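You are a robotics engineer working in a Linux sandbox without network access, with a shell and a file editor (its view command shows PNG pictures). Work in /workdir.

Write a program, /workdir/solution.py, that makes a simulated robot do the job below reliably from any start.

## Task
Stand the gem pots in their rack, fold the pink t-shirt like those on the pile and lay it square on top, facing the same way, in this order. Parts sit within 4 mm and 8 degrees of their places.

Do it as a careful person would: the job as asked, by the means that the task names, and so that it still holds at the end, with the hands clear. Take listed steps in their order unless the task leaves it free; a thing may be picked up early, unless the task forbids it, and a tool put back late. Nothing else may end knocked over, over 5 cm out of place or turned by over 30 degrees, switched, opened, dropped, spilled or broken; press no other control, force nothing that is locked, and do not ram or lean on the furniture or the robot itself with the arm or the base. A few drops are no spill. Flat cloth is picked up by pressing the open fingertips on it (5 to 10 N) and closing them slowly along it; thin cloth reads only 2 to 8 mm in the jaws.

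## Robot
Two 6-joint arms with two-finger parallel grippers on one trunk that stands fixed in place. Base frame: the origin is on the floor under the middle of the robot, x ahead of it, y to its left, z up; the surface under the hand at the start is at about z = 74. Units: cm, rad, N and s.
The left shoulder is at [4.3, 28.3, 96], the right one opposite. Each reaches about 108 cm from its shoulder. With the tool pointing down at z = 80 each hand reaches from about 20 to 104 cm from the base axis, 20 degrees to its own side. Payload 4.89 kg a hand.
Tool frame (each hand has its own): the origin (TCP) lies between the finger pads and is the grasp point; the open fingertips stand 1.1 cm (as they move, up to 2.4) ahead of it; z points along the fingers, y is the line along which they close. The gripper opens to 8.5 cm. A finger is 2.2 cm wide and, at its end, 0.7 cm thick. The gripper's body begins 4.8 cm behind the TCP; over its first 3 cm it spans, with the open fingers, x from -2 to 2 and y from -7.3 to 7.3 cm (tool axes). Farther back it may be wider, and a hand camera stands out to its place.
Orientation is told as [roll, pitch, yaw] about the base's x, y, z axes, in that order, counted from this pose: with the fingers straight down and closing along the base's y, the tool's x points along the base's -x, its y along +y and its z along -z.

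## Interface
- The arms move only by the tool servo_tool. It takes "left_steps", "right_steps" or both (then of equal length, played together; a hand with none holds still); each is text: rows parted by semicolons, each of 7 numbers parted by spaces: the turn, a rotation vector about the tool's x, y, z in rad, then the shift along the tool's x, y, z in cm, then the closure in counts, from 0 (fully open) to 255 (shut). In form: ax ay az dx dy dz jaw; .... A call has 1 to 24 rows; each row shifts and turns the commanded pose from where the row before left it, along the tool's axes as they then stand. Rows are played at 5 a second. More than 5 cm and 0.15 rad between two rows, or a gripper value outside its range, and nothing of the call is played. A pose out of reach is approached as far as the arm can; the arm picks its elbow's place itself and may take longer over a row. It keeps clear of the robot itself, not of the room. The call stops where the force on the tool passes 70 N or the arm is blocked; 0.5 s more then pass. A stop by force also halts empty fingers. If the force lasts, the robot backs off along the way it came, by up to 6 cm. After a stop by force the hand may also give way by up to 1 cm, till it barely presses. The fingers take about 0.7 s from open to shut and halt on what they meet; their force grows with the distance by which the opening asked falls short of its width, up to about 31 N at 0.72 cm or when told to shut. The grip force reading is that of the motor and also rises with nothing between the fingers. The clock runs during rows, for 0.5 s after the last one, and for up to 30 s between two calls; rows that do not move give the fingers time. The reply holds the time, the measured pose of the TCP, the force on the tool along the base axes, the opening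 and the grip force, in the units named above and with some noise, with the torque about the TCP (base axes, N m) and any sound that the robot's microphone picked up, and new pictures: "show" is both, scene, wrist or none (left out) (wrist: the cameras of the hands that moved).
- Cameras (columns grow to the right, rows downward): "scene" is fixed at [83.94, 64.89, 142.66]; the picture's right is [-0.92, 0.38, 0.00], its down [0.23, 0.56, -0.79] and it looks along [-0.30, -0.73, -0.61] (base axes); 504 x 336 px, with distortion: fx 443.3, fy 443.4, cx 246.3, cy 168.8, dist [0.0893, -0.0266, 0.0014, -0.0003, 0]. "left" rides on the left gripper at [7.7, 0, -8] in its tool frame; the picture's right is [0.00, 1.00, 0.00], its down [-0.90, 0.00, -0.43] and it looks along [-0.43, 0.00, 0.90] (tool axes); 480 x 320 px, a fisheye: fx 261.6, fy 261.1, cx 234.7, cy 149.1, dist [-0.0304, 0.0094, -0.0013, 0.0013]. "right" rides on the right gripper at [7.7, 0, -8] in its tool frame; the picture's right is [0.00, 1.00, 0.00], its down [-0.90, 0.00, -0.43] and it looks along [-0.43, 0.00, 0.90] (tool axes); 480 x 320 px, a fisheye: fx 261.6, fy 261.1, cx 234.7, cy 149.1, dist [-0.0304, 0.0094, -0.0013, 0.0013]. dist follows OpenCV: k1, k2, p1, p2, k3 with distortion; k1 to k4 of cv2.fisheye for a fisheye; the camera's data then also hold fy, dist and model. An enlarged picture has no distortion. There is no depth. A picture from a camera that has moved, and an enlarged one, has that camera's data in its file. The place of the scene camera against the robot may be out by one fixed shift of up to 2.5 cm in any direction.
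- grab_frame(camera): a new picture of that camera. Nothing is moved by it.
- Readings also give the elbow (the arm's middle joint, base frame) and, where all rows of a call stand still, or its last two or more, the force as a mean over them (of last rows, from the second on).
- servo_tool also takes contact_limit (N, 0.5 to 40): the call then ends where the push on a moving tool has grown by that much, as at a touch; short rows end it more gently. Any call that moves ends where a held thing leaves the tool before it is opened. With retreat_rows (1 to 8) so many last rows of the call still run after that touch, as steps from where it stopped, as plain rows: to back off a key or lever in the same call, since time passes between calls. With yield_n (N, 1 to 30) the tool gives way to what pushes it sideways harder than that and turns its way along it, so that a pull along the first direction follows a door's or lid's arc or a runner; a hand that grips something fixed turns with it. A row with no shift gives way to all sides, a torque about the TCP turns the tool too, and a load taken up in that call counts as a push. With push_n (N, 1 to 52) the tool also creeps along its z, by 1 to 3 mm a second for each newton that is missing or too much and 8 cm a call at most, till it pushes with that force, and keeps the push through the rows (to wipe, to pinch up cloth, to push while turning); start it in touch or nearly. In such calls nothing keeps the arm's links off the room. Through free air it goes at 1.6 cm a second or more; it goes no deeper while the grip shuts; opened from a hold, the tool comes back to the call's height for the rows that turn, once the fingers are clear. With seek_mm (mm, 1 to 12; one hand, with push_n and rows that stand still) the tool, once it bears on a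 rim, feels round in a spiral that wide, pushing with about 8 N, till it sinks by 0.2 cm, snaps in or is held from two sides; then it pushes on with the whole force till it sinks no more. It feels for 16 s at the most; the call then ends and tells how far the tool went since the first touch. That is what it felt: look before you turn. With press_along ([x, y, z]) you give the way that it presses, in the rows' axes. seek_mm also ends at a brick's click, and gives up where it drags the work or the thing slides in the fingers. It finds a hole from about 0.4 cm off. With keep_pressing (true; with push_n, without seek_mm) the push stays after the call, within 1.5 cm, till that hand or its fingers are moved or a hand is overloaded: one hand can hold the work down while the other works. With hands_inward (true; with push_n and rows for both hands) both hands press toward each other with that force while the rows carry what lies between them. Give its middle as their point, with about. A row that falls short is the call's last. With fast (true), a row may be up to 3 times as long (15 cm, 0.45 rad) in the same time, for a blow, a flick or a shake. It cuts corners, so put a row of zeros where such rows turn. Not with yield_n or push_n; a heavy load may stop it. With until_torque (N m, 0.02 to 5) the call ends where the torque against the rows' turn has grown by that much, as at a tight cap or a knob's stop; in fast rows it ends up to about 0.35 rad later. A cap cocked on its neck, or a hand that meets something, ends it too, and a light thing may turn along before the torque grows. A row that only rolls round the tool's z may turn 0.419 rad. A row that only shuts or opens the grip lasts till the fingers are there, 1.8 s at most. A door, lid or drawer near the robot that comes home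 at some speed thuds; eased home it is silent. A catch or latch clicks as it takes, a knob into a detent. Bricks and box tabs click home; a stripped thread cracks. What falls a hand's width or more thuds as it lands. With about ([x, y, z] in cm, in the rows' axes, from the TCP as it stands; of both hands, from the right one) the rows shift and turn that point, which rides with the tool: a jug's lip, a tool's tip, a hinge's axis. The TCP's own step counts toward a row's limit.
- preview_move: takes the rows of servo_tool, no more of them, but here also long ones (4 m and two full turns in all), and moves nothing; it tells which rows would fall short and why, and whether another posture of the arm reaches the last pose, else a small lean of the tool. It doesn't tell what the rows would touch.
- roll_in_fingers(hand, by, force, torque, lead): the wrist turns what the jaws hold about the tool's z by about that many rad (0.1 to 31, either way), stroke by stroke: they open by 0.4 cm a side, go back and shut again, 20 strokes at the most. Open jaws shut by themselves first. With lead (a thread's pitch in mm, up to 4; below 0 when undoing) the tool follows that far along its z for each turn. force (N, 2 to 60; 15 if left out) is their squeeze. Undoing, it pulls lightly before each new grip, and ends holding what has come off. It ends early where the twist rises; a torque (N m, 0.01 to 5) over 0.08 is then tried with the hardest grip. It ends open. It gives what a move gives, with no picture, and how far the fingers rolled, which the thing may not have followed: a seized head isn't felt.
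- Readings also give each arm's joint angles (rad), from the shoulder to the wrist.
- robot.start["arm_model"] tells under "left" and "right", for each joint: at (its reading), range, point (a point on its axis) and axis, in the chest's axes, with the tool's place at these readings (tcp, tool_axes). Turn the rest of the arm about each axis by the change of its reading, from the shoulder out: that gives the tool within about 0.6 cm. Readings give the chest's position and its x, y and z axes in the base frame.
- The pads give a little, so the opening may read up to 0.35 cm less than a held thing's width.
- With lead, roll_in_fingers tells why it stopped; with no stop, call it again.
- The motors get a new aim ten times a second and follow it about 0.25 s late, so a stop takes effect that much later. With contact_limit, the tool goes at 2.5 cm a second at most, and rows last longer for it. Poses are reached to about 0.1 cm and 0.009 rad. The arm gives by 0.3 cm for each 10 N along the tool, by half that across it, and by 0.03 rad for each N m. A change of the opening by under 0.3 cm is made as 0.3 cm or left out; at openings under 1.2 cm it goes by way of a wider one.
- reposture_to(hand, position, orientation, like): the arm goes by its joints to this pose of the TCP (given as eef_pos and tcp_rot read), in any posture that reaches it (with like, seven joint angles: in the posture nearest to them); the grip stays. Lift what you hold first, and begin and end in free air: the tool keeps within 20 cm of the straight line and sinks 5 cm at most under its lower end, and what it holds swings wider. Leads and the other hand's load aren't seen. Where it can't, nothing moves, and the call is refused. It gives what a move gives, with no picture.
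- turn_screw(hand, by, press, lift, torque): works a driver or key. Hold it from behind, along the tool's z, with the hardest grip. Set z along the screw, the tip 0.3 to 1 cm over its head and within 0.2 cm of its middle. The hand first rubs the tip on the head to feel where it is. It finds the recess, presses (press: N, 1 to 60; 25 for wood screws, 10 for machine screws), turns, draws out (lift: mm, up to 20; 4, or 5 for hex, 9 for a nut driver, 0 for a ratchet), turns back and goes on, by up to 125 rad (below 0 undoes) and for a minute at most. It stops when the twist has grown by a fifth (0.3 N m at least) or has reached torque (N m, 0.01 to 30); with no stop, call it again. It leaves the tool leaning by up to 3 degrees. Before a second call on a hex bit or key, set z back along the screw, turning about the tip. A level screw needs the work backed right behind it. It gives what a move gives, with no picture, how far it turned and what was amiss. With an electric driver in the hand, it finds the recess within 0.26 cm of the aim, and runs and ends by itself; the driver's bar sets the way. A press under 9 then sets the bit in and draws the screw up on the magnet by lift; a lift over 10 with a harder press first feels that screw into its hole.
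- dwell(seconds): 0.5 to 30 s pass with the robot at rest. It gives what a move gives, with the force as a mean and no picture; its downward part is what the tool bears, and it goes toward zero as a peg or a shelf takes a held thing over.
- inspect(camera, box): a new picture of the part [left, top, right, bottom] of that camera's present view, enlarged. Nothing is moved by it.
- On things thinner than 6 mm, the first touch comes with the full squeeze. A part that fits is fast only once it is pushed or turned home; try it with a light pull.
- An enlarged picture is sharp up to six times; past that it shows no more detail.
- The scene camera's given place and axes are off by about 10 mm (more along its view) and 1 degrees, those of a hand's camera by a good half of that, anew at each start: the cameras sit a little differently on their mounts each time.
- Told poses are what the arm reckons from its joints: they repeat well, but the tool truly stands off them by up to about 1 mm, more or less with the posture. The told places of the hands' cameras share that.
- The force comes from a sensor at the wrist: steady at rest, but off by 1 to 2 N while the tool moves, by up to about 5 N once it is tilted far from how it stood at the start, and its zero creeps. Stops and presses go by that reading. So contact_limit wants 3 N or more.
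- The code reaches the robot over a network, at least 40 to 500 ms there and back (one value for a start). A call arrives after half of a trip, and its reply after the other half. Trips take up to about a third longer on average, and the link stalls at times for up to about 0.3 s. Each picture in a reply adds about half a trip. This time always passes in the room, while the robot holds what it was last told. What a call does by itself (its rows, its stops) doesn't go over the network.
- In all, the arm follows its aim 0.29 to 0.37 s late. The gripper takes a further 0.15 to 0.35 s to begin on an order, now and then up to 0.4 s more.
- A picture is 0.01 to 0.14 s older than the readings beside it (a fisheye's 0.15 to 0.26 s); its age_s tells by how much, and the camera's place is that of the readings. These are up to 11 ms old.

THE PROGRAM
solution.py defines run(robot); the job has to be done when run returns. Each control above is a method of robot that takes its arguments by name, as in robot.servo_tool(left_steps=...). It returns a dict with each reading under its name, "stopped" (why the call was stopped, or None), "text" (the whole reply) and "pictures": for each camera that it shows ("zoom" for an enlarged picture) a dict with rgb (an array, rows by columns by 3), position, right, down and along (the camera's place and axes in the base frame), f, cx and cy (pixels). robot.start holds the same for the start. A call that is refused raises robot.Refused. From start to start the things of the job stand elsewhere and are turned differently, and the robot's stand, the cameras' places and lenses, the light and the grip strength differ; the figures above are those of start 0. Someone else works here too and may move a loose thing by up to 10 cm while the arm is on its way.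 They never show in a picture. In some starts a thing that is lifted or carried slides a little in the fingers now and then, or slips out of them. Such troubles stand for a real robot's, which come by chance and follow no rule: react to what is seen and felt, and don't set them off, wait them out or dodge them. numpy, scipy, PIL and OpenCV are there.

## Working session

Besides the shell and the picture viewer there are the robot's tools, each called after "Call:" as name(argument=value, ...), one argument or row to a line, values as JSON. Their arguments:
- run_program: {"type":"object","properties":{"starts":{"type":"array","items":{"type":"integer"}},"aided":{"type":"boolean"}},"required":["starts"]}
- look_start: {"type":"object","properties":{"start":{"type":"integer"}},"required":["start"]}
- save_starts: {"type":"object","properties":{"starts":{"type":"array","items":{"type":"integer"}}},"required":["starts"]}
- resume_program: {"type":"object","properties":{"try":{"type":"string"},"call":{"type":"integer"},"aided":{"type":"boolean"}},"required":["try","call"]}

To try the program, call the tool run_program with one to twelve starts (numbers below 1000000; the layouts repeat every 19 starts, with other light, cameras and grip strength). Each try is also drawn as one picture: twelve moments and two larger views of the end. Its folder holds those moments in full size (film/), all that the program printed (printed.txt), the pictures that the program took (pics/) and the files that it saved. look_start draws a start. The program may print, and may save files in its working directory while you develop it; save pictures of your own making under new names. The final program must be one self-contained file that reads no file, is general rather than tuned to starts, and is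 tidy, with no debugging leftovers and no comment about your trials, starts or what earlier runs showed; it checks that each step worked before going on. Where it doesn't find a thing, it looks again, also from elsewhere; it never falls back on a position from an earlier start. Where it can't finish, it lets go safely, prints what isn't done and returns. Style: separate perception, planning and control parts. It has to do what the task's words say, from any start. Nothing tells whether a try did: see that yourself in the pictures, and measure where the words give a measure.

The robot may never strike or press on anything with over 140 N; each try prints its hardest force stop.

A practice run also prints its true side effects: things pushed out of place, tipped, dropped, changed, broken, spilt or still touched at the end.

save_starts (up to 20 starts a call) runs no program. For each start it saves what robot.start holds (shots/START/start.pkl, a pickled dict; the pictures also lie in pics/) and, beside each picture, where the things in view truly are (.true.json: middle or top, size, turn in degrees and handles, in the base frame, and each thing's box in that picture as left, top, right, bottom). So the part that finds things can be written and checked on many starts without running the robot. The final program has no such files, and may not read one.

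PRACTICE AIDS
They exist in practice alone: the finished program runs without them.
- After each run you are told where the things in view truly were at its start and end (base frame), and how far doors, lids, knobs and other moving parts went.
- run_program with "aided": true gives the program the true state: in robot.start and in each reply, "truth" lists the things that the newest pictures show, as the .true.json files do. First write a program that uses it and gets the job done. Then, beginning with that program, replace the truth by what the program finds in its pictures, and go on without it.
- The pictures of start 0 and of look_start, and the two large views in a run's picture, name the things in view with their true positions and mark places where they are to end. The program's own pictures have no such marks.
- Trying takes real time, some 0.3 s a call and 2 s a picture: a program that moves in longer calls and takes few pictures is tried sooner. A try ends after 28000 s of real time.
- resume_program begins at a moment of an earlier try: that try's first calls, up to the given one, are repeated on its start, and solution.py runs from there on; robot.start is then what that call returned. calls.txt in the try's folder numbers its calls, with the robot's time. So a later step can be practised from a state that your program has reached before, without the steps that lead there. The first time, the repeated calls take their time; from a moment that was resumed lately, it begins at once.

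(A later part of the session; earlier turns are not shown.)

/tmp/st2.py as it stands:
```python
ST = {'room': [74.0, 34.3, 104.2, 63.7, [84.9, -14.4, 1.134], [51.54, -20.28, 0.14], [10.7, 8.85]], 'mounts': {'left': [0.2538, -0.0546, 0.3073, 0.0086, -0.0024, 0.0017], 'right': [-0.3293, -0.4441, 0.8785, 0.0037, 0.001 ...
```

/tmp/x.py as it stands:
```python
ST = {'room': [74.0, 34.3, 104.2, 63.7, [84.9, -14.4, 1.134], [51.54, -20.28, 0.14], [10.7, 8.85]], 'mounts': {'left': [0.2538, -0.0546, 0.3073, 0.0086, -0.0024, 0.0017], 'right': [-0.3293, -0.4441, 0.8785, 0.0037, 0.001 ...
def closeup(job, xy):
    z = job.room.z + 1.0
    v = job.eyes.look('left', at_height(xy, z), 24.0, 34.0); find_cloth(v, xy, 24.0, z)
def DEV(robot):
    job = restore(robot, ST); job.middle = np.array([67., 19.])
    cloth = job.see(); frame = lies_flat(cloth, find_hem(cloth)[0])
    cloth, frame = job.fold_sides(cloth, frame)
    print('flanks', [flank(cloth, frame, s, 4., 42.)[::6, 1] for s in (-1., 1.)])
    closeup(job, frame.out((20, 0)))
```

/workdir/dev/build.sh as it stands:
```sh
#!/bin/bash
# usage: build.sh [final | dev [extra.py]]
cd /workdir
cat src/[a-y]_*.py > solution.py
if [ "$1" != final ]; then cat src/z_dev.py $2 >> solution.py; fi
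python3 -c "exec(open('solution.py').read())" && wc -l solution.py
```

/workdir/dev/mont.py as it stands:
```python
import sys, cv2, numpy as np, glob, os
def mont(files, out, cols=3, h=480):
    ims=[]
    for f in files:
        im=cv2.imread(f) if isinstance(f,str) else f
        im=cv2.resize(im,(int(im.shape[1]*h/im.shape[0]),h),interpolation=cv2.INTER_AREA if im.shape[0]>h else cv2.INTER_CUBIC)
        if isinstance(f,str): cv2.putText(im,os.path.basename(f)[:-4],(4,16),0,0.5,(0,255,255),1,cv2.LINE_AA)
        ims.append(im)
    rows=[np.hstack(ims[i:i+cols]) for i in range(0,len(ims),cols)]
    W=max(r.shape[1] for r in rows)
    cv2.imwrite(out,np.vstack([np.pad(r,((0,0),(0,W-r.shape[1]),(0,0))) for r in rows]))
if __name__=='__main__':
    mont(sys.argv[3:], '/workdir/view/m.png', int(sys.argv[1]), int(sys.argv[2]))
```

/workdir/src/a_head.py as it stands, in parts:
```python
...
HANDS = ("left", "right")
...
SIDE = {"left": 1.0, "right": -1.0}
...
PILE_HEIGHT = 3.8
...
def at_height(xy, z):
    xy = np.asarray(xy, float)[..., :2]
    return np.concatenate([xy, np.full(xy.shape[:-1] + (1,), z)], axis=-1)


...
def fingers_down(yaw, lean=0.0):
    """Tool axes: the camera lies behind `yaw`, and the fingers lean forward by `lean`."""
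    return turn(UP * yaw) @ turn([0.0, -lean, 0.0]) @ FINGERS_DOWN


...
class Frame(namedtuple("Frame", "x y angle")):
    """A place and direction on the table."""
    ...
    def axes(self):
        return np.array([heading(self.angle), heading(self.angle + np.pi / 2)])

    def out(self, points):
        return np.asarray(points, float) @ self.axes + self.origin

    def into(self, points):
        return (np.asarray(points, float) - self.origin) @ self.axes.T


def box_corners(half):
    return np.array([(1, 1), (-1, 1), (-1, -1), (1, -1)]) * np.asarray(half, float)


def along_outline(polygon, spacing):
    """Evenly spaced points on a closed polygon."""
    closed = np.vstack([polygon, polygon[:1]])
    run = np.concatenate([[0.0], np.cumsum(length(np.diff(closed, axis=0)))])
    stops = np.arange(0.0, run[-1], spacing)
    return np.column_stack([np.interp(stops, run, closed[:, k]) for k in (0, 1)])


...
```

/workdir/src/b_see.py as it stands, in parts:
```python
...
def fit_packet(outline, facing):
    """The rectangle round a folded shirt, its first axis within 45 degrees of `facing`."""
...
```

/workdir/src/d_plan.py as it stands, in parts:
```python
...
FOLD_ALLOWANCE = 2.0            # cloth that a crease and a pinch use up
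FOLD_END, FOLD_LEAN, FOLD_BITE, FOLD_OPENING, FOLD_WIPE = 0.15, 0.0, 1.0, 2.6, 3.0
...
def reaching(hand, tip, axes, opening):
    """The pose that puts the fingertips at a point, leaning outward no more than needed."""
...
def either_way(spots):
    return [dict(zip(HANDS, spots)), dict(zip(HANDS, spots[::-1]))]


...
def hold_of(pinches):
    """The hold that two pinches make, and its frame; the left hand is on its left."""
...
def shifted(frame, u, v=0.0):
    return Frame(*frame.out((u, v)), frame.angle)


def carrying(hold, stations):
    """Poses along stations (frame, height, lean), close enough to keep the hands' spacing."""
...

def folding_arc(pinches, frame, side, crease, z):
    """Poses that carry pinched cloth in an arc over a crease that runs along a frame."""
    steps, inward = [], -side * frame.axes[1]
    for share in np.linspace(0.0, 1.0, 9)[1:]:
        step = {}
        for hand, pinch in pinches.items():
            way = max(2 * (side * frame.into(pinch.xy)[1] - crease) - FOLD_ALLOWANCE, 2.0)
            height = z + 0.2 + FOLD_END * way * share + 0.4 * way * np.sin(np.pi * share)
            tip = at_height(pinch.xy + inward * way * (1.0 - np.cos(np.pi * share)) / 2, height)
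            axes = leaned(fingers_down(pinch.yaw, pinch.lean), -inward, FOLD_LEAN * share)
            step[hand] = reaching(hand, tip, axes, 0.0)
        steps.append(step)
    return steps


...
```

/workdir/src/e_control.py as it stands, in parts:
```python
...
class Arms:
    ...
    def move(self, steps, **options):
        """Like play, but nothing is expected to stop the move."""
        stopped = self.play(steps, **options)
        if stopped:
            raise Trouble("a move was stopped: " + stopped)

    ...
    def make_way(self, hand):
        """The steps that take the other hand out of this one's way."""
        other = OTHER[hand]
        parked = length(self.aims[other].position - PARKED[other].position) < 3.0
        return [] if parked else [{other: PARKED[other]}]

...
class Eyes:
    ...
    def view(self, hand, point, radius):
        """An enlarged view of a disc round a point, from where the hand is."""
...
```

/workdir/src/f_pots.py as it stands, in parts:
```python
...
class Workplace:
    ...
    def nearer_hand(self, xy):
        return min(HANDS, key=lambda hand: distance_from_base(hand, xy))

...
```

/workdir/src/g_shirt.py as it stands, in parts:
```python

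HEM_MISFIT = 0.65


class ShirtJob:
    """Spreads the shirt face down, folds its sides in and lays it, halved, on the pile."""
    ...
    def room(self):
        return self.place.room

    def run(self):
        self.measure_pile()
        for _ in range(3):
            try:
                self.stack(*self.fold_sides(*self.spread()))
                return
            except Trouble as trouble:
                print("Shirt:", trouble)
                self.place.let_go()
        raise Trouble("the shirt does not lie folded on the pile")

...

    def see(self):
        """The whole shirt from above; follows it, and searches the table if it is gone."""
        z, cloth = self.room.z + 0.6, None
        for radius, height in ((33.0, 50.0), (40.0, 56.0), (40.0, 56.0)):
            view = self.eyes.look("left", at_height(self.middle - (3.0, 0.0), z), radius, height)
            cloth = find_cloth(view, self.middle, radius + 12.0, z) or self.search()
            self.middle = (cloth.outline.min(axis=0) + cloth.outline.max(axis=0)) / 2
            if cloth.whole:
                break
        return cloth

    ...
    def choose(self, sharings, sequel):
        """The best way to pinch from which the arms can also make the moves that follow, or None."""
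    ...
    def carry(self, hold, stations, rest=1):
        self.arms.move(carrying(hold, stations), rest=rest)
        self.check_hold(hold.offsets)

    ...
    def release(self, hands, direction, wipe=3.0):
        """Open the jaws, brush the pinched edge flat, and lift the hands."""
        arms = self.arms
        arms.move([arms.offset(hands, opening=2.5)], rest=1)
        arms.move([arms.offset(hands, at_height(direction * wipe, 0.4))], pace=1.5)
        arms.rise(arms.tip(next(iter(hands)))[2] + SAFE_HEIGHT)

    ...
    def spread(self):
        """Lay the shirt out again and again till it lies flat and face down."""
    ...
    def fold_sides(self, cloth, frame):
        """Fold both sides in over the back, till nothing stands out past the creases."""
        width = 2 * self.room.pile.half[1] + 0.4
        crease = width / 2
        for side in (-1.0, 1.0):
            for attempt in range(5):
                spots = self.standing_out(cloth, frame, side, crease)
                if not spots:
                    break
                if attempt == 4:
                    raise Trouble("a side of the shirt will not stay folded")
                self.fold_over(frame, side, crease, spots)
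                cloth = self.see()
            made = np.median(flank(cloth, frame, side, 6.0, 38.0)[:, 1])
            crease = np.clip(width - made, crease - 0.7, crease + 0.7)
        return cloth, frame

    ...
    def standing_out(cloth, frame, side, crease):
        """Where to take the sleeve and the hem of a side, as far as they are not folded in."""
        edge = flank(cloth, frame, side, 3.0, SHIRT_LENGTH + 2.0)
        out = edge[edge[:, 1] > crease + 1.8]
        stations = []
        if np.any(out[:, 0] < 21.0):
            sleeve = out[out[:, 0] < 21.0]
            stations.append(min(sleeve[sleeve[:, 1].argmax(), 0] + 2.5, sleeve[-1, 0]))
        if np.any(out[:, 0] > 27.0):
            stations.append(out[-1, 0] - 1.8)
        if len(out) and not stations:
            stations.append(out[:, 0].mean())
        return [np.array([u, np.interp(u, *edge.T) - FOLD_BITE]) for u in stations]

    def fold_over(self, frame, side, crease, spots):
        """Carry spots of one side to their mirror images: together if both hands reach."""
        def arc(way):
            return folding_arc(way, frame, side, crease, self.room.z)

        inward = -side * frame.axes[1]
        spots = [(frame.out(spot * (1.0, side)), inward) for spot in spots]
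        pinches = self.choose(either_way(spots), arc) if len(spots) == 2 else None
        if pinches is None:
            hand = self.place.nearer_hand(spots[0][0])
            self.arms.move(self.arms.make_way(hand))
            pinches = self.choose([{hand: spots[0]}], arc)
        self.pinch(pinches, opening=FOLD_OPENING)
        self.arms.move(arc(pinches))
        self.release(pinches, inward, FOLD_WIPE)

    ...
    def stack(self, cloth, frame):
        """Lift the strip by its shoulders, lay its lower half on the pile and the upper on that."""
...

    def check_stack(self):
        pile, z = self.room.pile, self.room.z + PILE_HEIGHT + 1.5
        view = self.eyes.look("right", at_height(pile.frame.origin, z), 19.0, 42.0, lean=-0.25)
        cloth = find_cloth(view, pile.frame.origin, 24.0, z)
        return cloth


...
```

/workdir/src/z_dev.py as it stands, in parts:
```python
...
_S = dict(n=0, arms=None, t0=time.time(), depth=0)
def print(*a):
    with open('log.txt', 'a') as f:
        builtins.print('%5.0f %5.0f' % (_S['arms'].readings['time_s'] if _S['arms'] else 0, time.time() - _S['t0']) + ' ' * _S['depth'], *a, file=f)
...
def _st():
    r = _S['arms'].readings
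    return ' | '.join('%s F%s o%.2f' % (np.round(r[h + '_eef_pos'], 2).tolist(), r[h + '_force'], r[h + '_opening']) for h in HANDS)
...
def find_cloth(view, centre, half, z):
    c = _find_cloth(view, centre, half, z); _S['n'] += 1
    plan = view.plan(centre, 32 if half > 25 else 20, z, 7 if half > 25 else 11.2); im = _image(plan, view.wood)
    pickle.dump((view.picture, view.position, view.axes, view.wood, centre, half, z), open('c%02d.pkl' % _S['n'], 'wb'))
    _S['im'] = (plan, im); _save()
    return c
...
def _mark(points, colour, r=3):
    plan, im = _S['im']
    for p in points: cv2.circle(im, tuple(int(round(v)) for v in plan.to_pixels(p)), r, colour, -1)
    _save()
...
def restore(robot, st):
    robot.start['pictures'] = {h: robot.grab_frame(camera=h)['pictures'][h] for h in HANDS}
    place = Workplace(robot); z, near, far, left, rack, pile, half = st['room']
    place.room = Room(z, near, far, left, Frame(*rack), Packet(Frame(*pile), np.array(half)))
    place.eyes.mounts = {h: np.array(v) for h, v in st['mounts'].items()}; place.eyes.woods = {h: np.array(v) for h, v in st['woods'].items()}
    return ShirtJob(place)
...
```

Call:
resume_program(
  try="runs/017_start2",
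  call=122,
  aided=true,
)

```text
start 2: the program ran to its end; ended at 329 s after 35 calls; force stops 0; side effects: none; picture: runs/019_start2/film.png
truly, at the start (base frame, cm): pot rack middle [84.9, -14.4, 74.8], turned 65.0 degrees; gem pot middle [50.1, 0.0, 75.9], turned -82.0 degrees; gem pot middle [64.5, 8.8, 75.9], turned 142.0 degrees; gem pot middle [58.1, 0.8, 75.9], turned -136.0 degrees; pink t-shirt middle [64.8, 27.7, 76.6], its own corners (two of the hem, then the upper outer ends) [[66.4, 26.9, 74.1], [63.7, 33.0, 74.1], [61.8, 36.8, 74.5], [70.6, 19.7, 74.1]], the middle of its top edge [65.9, 39.2, 74.1], 24% lying open; folded green t-shirt middle [51.6, -20.3, 77.1], turned -83.0 degrees; folded white t-shirt middle [52.8, -19.4, 75.0], turned -86.0 degrees; wide petal ring middle [45.8, -41.7, 75.1], turned -80.0 degrees; wide petal ring middle [60.8, -41.7, 75.1], turned -90.0 degrees
truly, at the end (base frame, cm): pot rack middle [84.9, -14.4, 74.8], turned 65.0 degrees; gem pot middle [82.1, -20.6, 76.5], turned -105.0 degrees; gem pot middle [87.8, -8.3, 76.5], turned 85.0 degrees; gem pot middle [84.9, -14.5, 76.5], turned -160.0 degrees; pink t-shirt middle [67.1, 20.6, 74.8], its own corners (two of the hem, then the upper outer ends) [[89.4, 24.7, 75.5], [87.2, 18.1, 74.8], [56.7, 26.1, 75.3], [57.7, 19.2, 76.6]], the middle of its top edge [47.0, 19.7, 74.2], 53% lying open; wide petal ring middle [45.8, -41.7, 75.1], turned -80.0 degrees; wide petal ring middle [45.9, -55.6, 75.1], turned -60.0 degrees; wide petal ring middle [60.8, -41.7, 75.1], turned -90.0 degrees; leaf pair middle [62.8, -53.0, 74.6], turned 0.0 degrees; stamen ring middle [42.8, -66.5, 74.5], turned -90.0 degrees; folded green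 t-shirt middle [51.6, -20.3, 77.1], turned -83.0 degrees; folded white t-shirt middle [52.8, -19.4, 75.0], turned -86.0 degrees
```

```bash
cd /workdir; d=$(ls -d runs/*/ | tail -1); grep -vE "< (press|find_hem)" $d/log.txt | cut -c1-220; python3 dev/mont.py 4 448 $d/c*.png
```

```text
  266   589 < lies_flat (Cloth(a=1460 whole=True) (47.24 19.37 0.03)) = (45.46 19.36 0.02) 
  266   589 > fold_over ( (45.46 19.36 0.02) -1.00 9.05 ([13.56 21.5 ] [41.72 14.36]))
  266   589  < choose  = {l:([87.5   5.97] 0.02 0.00) r:([59.51 -1.82] 0.02 0.00)} 
  280   627  < shut  = None [87.51, 5.99, 76.64] F[0.0, -1.1, 3.8] o0.32 | [59.61, -1.72, 76.63] F[0.3, -0.1, 4.8] o0.24
  295   668 > fold_over ( (45.46 19.36 0.02) 1.00 9.15 ([13.92 21.74] [41.73 14.18]))
  295   669   cannot {l:P[86.85 34.5  76.4 ] r:P[57.63 41.2  76.05]}
  295   670   cannot {l:P[86.85 34.5  76.4 ] r:P[57.63 41.2  76.05]}
  295   670  < choose  = {l:([86.85 34.5 ] 0.02 0.35) r:([58.87 41.42] 0.17 0.55)} 
  312   704  < shut  = None [86.04, 34.42, 76.73] F[0.2, 0.1, 3.0] o0.24 | [57.65, 41.27, 76.82] F[1.2, -1.8, 6.0] o0.16
  326   738 flanks [array([8.36, 8.3 , 8.44, 8.38, 8.52, 8.66, 8.4 ]), array([ 8.45,  9.72,  9.38,  9.44,  9.88, 10.16, 10.22])]
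  328   740 END
```

View /workdir/view/m.png

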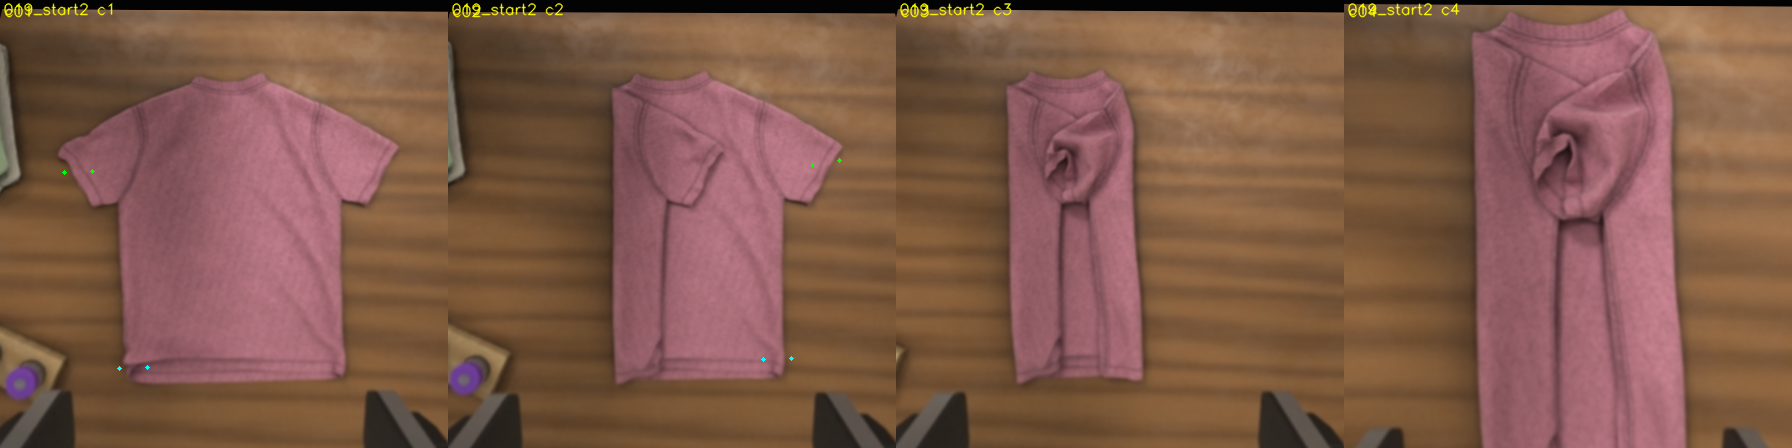

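```bash
cd /workdir; sed -i 's/sleeve\[sleeve\[:, 1\].argmax(), 0\] + 2.5, sleeve/sleeve[sleeve[:, 1].argmax(), 0] + 0.3, sleeve/' src/g_shirt.py
cat > dev/show.sh <<'EOF'
#!/bin/bash
cd /workdir; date; d=$(ls -d runs/*/ | tail -1); grep -vE "< (press|find_hem|lies_flat|print_area)|cannot" $d/log.txt | sed -E 's/ +/ /g' | cut -c1-200; python3 dev/mont.py ${1:-4} ${2:-400} $(ls $d/c*.png | tail -${3:-4})
EOF
chmod +x dev/show.sh; dev/build.sh dev /tmp/x.py
```

```text
1635 solution.py
```

Call:
resume_program(
  try="runs/017_start2",
  call=122,
  aided=true,
)

```text
start 2: the program ran to its end; ended at 337 s after 36 calls; force stops 0; side effects: none; picture: runs/020_start2/film.png
truly, at the start (base frame, cm): pot rack middle [84.9, -14.4, 74.8], turned 65.0 degrees; gem pot middle [50.1, 0.0, 75.9], turned -82.0 degrees; gem pot middle [64.5, 8.8, 75.9], turned 142.0 degrees; gem pot middle [58.1, 0.8, 75.9], turned -136.0 degrees; pink t-shirt middle [64.8, 27.7, 76.6], its own corners (two of the hem, then the upper outer ends) [[66.4, 26.9, 74.1], [63.7, 33.0, 74.1], [61.8, 36.8, 74.5], [70.6, 19.7, 74.1]], the middle of its top edge [65.9, 39.2, 74.1], 24% lying open; folded green t-shirt middle [51.6, -20.3, 77.1], turned -83.0 degrees; folded white t-shirt middle [52.8, -19.4, 75.0], turned -86.0 degrees; wide petal ring middle [45.8, -41.7, 75.1], turned -80.0 degrees; wide petal ring middle [60.8, -41.7, 75.1], turned -90.0 degrees
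truly, at the end (base frame, cm): pot rack middle [84.9, -14.4, 74.8], turned 65.0 degrees; gem pot middle [82.1, -20.6, 76.5], turned -105.0 degrees; gem pot middle [87.8, -8.3, 76.5], turned 85.0 degrees; gem pot middle [84.9, -14.5, 76.5], turned -160.0 degrees; pink t-shirt middle [66.9, 20.2, 74.8], its own corners (two of the hem, then the upper outer ends) [[89.5, 24.3, 75.3], [86.8, 18.5, 75.7], [56.3, 25.3, 75.8], [57.2, 14.6, 75.8]], the middle of its top edge [46.8, 19.8, 74.2], 52% lying open; wide petal ring middle [45.8, -41.7, 75.1], turned -80.0 degrees; wide petal ring middle [45.9, -55.6, 75.1], turned -60.0 degrees; wide petal ring middle [60.8, -41.7, 75.1], turned -90.0 degrees; leaf pair middle [62.8, -53.0, 74.6], turned 0.0 degrees; stamen ring middle [42.8, -66.5, 74.5], turned -90.0 degrees; folded green t-shirt middle [51.6, -20.3, 77.1], turned -83.0 degrees; folded white t-shirt middle [52.8, -19.4, 75.0], turned -86.0 degrees
```

```bash
cd /workdir; dev/show.sh 3 400 3
```

```text
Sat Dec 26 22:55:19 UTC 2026
 266 6 > fold_over ( (45.45 19.17 0.03) -1.00 9.05 ([11.56 22.83] [41.76 14.38]))
 266 6 < choose = {l:([87.6 5.95] 0.03 0.00) r:([57.64 -3.33] 0.03 0.00)} 
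 286 71 < shut = None [87.64, 6.01, 76.53] F[0.1, -1.1, 3.8] o0.55 | [57.66, -3.32, 76.64] F[1.4, 1.0, 4.5] o0.24
 302 112 > fold_over ( (45.45 19.17 0.03) 1.00 8.91 ([11.77 23.21] [41.86 14.18]))
 302 114 < choose = {l:([86.9 34.5] 0.03 0.35) r:([56.58 42.7 ] 0.18 0.55)} 
 319 144 < shut = None [86.05, 34.44, 76.73] F[0.8, 0.1, 2.2] o0.24 | [55.37, 42.53, 76.77] F[0.9, -2.8, 7.3] o0.16
 334 177 flanks [array([8.6 , 8.96, 8.91, 9.08, 8.86, 8.82, 8.39]), array([9.23, 9.27, 9.3 , 9.51, 9.57, 9.8 , 9.84])]
 336 180 END
```

View /workdir/view/m.png

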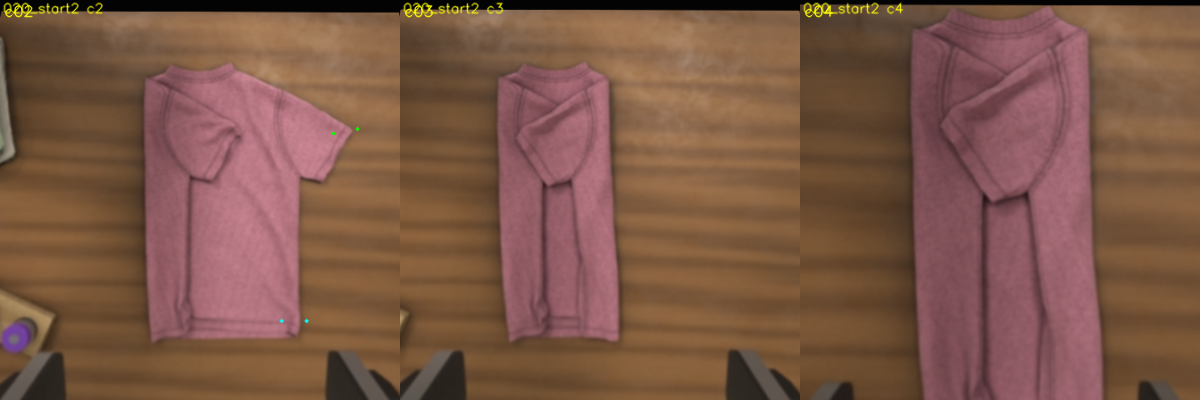

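```bash
cd /workdir; tail -8 runs/020_start2/calls.txt | tr '\n' ';'; sed -i 's/^FOLD_END, FOLD_LEAN, FOLD_BITE, FOLD_OPENING, FOLD_WIPE = .*/FOLD_END, FOLD_LEAN, FOLD_BITE, FOLD_OPENING, FOLD_WIPE = 0.15, 0.0, 1.25, 3.0, 3.0/' src/d_plan.py
cat > /tmp/stack.py <<'EOF'
def peek(job):
    pile = job.room.pile.frame
    for h in HANDS:
        v = job.eyes.view(h, at_height(pile.origin, 78.6), 16.0); find_cloth(v, pile.origin, 24., 78.6)
        _mark(pile.out(along_outline(box_corners(job.room.pile.half), 1.0)), (0, 255, 255), 1)
    v = job.arms.robot.inspect(camera='scene', box=SCENE)['pictures']['zoom']; _S['n'] += 1
    cv2.imwrite('c%02d.png' % _S['n'], np.asarray(v['rgb'])[:, :, ::-1])
_carry = ShirtJob.carry
def _cy(self, hold, stations, rest=1):
    if len(stations) == 6:
        _carry(self, hold, stations[:3], 2); peek(self); print(_st())
        _carry(self, hold, stations[2:], 2); peek(self); print(_st())
    else: _carry(self, hold, stations, rest)
ShirtJob.carry = _cy
def DEV(robot):
    global SCENE
    c = robot.grab_frame(camera='scene')['pictures']['scene']
    job = restore(robot, ST); job.middle = np.array([67., 19.]); pile = job.room.pile.frame
    d = at_height(pile.origin, 84.) - c['position']; u, v = [c[k] + c['f'] * (d @ c[a]) / (d @ c['along']) for k, a in (('cx', 'right'), ('cy', 'down'))]
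    SCENE = [int(max(u - 75, 0)), int(max(v - 75, 0)), int(min(u + 75, 504)), int(min(v + 75, 336))]
    cloth = job.see()
    job.stack(cloth, Frame(45.45, 19.17, 0.03))
    _mark(pile.out(along_outline(box_corners(job.room.pile.half), 1.0)), (0, 255, 255), 1)
    v = job.arms.robot.inspect(camera='scene', box=SCENE)['pictures']['zoom']; _S['n'] += 1
    cv2.imwrite('c%02d.png' % _S['n'], np.asarray(v['rgb'])[:, :, ::-1])
EOF
cat /tmp/st2.py /tmp/stack.py > /tmp/x.py; dev/build.sh dev /tmp/x.py
```

```text
151 322.7 s servo_tool;152 324.6 s servo_tool;153 326.2 s servo_tool;154 327.7 s servo_tool;155 333.5 s servo_tool;156 333.7 s inspect;157 336.1 s servo_tool;158 336.3 s inspect;1651 solution.py
```

Call:
resume_program(
  try="runs/020_start2",
  call=155,
  aided=true,
)

```text
start 2: the program ran to its end; ended at 391 s after 30 calls; force stops 0; side effects: none; picture: runs/021_start2/film.png
truly, at the start (base frame, cm): pot rack middle [84.9, -14.4, 74.8], turned 65.0 degrees; gem pot middle [50.1, 0.0, 75.9], turned -82.0 degrees; gem pot middle [64.5, 8.8, 75.9], turned 142.0 degrees; gem pot middle [58.1, 0.8, 75.9], turned -136.0 degrees; pink t-shirt middle [64.8, 27.7, 76.6], its own corners (two of the hem, then the upper outer ends) [[66.4, 26.9, 74.1], [63.7, 33.0, 74.1], [61.8, 36.8, 74.5], [70.6, 19.7, 74.1]], the middle of its top edge [65.9, 39.2, 74.1], 24% lying open; folded green t-shirt middle [51.6, -20.3, 77.1], turned -83.0 degrees; folded white t-shirt middle [52.8, -19.4, 75.0], turned -86.0 degrees; wide petal ring middle [45.8, -41.7, 75.1], turned -80.0 degrees; wide petal ring middle [60.8, -41.7, 75.1], turned -90.0 degrees
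truly, at the end (base frame, cm): pot rack middle [84.9, -14.4, 74.8], turned 65.0 degrees; gem pot middle [82.1, -20.6, 76.5], turned -105.0 degrees; gem pot middle [87.8, -8.3, 76.5], turned 85.0 degrees; gem pot middle [84.9, -14.5, 76.5], turned -160.0 degrees; pink t-shirt middle [50.3, -21.3, 79.6], its own corners (two of the hem, then the upper outer ends) [[60.5, -18.3, 78.6], [58.9, -29.5, 78.3], [50.7, -16.0, 80.7], [48.9, -12.0, 78.3]], the middle of its top edge [61.0, -18.2, 79.3], 27% lying open; folded green t-shirt middle [51.7, -20.3, 77.1], turned -83.0 degrees; folded white t-shirt middle [52.8, -19.4, 75.0], turned -86.0 degrees; wide petal ring middle [60.8, -41.7, 75.1], turned -90.0 degrees; wide petal ring middle [45.8, -41.7, 75.1], turned -80.0 degrees
```

```bash
cd /workdir; dev/show.sh 5 340 9
```

```text
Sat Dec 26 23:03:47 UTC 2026
 336 201 > stack ( Cloth(a=783 whole=True) (45.45 19.17 0.03))
 336 202 < choose = {l:([49.81 26.62] -1.54 0.00) r:([50.24 12.5 ] 1.60 0.00)} 
 359 286 < shut = None [49.99, 26.6, 76.78] F[0.2, 0.3, 10.1] o0.72 | [50.33, 12.62, 76.77] F[2.0, 0.0, 8.6] o0.60
 371 363 [36.07, -15.37, 98.02] F[0.2, -1.1, -0.7] o0.65 | [38.13, -29.38, 97.93] F[0.4, 0.5, 0.3] o0.48
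 376 393 [57.57, -12.3, 82.49] F[-1.3, -3.2, 2.8] o0.60 | [59.52, -26.23, 82.31] F[-3.1, 0.2, 1.0] o0.43
 390 425 END
```

View /workdir/view/m.png

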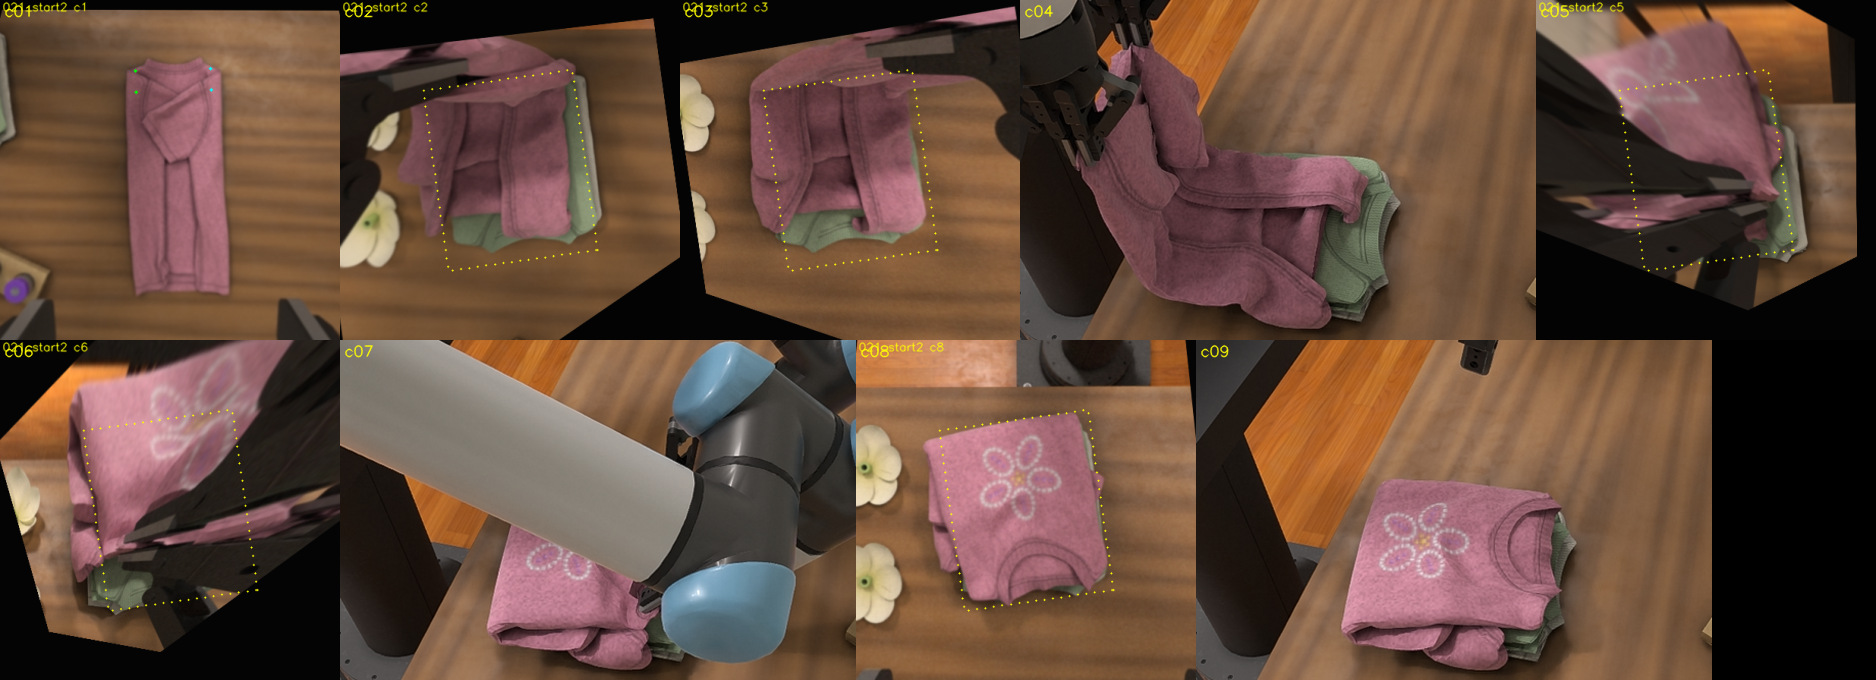

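```bash
cd /workdir; cp -r src /tmp/src_slay; python3 - <<'EOF'
p='src/d_plan.py'; s=open(p).read()
i=s.index("def folding_arc(")
s=s[:i]+'''def folding_arc(pinches, crease, z, rise):
    """Poses that carry pinched cloth in an arc over a crease, along that frame's first axis."""
    steps = []
    for share in np.linspace(0.0, 1.0, 9)[1:]:
        step = {}
        for hand, pinch in pinches.items():
            way = max(-2 * crease.into(pinch.xy)[0] - FOLD_ALLOWANCE, 2.0)
            height = z + 0.2 + min(0.15 * way, rise) * share + 0.4 * way * np.sin(np.pi * share)
            tip = at_height(pinch.xy + crease.axes[0] * way * (1.0 - np.cos(np.pi * share)) / 2, height)
            step[hand] = reaching(hand, tip, fingers_down(pinch.yaw, pinch.lean), 0.0)
        steps.append(step)
    return steps


def onto_pile(start, hanging, pile, z):
    """The stations that lift a packet by its collar end and tip it over onto the pile."""
    top, foot = z + PILE_HEIGHT + 0.4, -pile.half[0] + PILE_FOOT
    high = top + hanging + 6.0
    lift = [(shifted(start, hanging * (1.0 - np.cos(angle))), z + hanging * np.sin(angle), 0.0)
            for angle in np.linspace(0.0, np.pi / 2, 4)]
    lift += [(lift[-1][0], high, 0.0), (shifted(pile.frame, foot), high, 0.0)]
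    lay = [(shifted(pile.frame, foot + (hanging - 1.0) * np.sin(angle)),
            top + PILE_END * np.sin(angle) + (hanging - 1.0) * np.cos(angle), -PILE_LEAN * np.sin(angle))
           for angle in np.linspace(0.0, np.pi / 2, 6)]
    return lift, lift[-1:] + lay
'''
s=s.replace("FOLD_END, FOLD_LEAN, FOLD_BITE, FOLD_OPENING, FOLD_WIPE = 0.15, 0.0, 1.25, 3.0, 3.0","FOLD_BITE, FOLD_OPENING, PILE_FOOT, PILE_END, PILE_LEAN = 1.25, 3.0, 0.5, 2.2, 0.7")
open(p,'w').write(s)

p='src/g_shirt.py'; s=open(p).read()
s=s.replace("self.stack(*self.fold_sides(*self.spread()))","self.stack(self.halve(*self.fold_sides(*self.spread())))")
s=s.replace('''                self.fold_over(frame, side, crease, spots)
''','''                self.fold_over(Frame(*frame.out((0.0, side * crease)), frame.angle - side * np.pi / 2),
                               [frame.out(spot * (1.0, side)) for spot in spots], 3.6)
''')
i=s.index("    def fold_over"); j=s.index("    def check_stack")
s=s[:i]+'''    def fold_over(self, crease, points, rise):
        """Carry points over a crease: together if both hands reach, else the first of them."""
        def arc(way):
            return folding_arc(way, crease, self.room.z, rise)

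        spots = [(point, crease.axes[0]) for point in points]
        pinches = self.choose(either_way(spots), arc) if len(spots) == 2 else None
        if pinches is None:
            hand = self.place.nearer_hand(points[0])
            self.arms.move(self.arms.make_way(hand))
            pinches = self.choose([{hand: spots[0]}], arc)
        self.pinch(pinches, opening=FOLD_OPENING)
        self.arms.move(arc(pinches))
        self.release(pinches, crease.axes[0])

    def halve(self, cloth, frame):
        """Fold the strip's hem up to its shoulders; gives the packet, its first axis off the collar."""
        strip = fit_packet(cloth.outline, frame.angle)
        end, half = strip.half
        crease = shifted(strip.frame, 2 * self.room.pile.half[0] - end)
        self.fold_over(crease._replace(angle=crease.angle + np.pi),
                       strip.frame.out([(end - FOLD_BITE - 0.4, side * (half - 2.4)) for side in (1.0, -1.0)]), 3.0)
        return fit_packet(self.see(1.5).outline, strip.frame.angle)

    # Stacking.

    def stack(self, packet):
        """Lift the packet by its collar end and lay it, face up, on the pile."""
        def stacking(way):
            hold, start = hold_of(way)
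            return hold, onto_pile(start, 2 * packet.half[0] - GRIP_AT, self.room.pile, self.room.z)

        sharing = {hand: (packet.frame.out((GRIP_AT - packet.half[0], SIDE[hand] * (packet.half[1] - 2.2))),
                          packet.frame.axes[0]) for hand in HANDS}
        pinches = self.choose([sharing], lambda way: carrying(stacking(way)[0], sum(stacking(way)[1], [])))
        self.pinch(pinches, opening=GRIP_OPENING)
        hold, (lift, lay) = stacking(pinches)
        self.carry(hold, lift, rest=6)
        self.middle = self.room.pile.frame.origin
        self.carry(hold, lay)
        self.release(HANDS, self.room.pile.frame.axes[0])
        self.check_stack()

'''+s[j:]
s=s.replace("HEM_MISFIT = 0.65\n","HEM_MISFIT = 0.65\nGRIP_AT, GRIP_OPENING = 3.8, 5.5\n")
s=s.replace("    def see(self):","    def see(self, thickness=0.6):").replace("z, cloth = self.room.z + 0.6, None","z, cloth = self.room.z + thickness, None")
open(p,'w').write(s)

s=open('/tmp/stack.py').read()
s=s.replace("""    if len(stations) == 6:
        _carry(self, hold, stations[:3], 2); peek(self); print(_st())
        _carry(self, hold, stations[2:], 2); peek(self); print(_st())
    else: _carry(self, hold, stations, rest)""","""    _carry(self, hold, stations, rest); print(_st()); scene(self)""")
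s=s.replace("def peek(job):","""def scene(job):
    v = job.arms.robot.inspect(camera='scene', box=SCENE)['pictures']['zoom']; _S['n'] += 1
    cv2.imwrite('c%02d.png' % _S['n'], np.asarray(v['rgb'])[:, :, ::-1])
def peek(job):""")
s=s.replace("job.stack(cloth, Frame(45.45, 19.17, 0.03))","job.stack(job.halve(cloth, Frame(45.45, 19.17, 0.03)))")
open('/tmp/stack.py','w').write(s)
EOF
cat /tmp/st2.py /tmp/stack.py > /tmp/x.py; dev/build.sh dev /tmp/x.py
```

```text
1658 solution.py
```

Call:
resume_program(
  try="runs/020_start2",
  call=155,
  aided=true,
)

```text
start 2: the program ran to its end; ended at 419 s after 38 calls; force stops 0; side effects: none; picture: runs/022_start2/film.png
truly, at the start (base frame, cm): pot rack middle [84.9, -14.4, 74.8], turned 65.0 degrees; gem pot middle [50.1, 0.0, 75.9], turned -82.0 degrees; gem pot middle [64.5, 8.8, 75.9], turned 142.0 degrees; gem pot middle [58.1, 0.8, 75.9], turned -136.0 degrees; pink t-shirt middle [64.8, 27.7, 76.6], its own corners (two of the hem, then the upper outer ends) [[66.4, 26.9, 74.1], [63.7, 33.0, 74.1], [61.8, 36.8, 74.5], [70.6, 19.7, 74.1]], the middle of its top edge [65.9, 39.2, 74.1], 24% lying open; folded green t-shirt middle [51.6, -20.3, 77.1], turned -83.0 degrees; folded white t-shirt middle [52.8, -19.4, 75.0], turned -86.0 degrees; wide petal ring middle [45.8, -41.7, 75.1], turned -80.0 degrees; wide petal ring middle [60.8, -41.7, 75.1], turned -90.0 degrees
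truly, at the end (base frame, cm): pot rack middle [84.9, -14.4, 74.8], turned 65.0 degrees; gem pot middle [82.1, -20.6, 76.5], turned -105.0 degrees; gem pot middle [87.8, -8.3, 76.5], turned 85.0 degrees; gem pot middle [84.9, -14.5, 76.5], turned -160.0 degrees; pink t-shirt middle [50.3, -16.3, 79.0], its own corners (two of the hem, then the upper outer ends) [[56.4, -15.3, 80.8], [61.7, -23.5, 81.2], [53.4, -11.8, 79.5], [41.9, -10.0, 77.3]], the middle of its top edge [46.8, -7.2, 74.2], 30% lying open; folded green t-shirt middle [51.6, -20.3, 77.1], turned -83.0 degrees; folded white t-shirt middle [52.8, -19.4, 75.0], turned -86.0 degrees; wide petal ring middle [60.8, -41.7, 75.1], turned -90.0 degrees; wide petal ring middle [45.8, -41.7, 75.1], turned -80.0 degrees
```

```bash
cd /workdir; dev/show.sh 3 400 6
```

```text
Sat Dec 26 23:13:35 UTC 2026
 336 14 > fold_over ( (67.44 20.16 3.19) [[88.71 28.07] [89.32 14.13]] 3.00)
 336 15 < choose = {l:([88.71 28.07] -1.53 0.00) r:([89.32 14.13] 1.16 0.50)} 
 356 110 < shut = None [88.7, 28.04, 76.75] F[-0.8, -0.9, 4.0] o0.72 | [88.8, 13.16, 76.81] F[1.5, 1.6, 5.2] o0.32
 373 165 > stack ( ((55.88 19.23 0.03) [11.39 9.5 ]))
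 373 166 < choose = {l:([48.08 26.3 ] -1.54 0.00) r:([48.52 11.7 ] 1.60 0.00)} 
 393 290 < shut = None [48.18, 26.3, 76.98] F[-1.5, -0.6, 9.7] o0.76 | [48.64, 11.76, 77.1] F[2.5, 1.2, 9.9] o0.79
 401 346 [40.49, -14.36, 105.64] F[-0.7, 0.0, 0.0] o0.65 | [42.51, -28.95, 105.51] F[0.5, 1.0, 0.0] o0.68
 405 377 [59.85, -11.74, 82.36] F[-1.5, -3.2, 2.6] o0.65 | [61.78, -26.19, 82.15] F[-2.5, -0.3, 0.6] o0.68
 418 419 END
```

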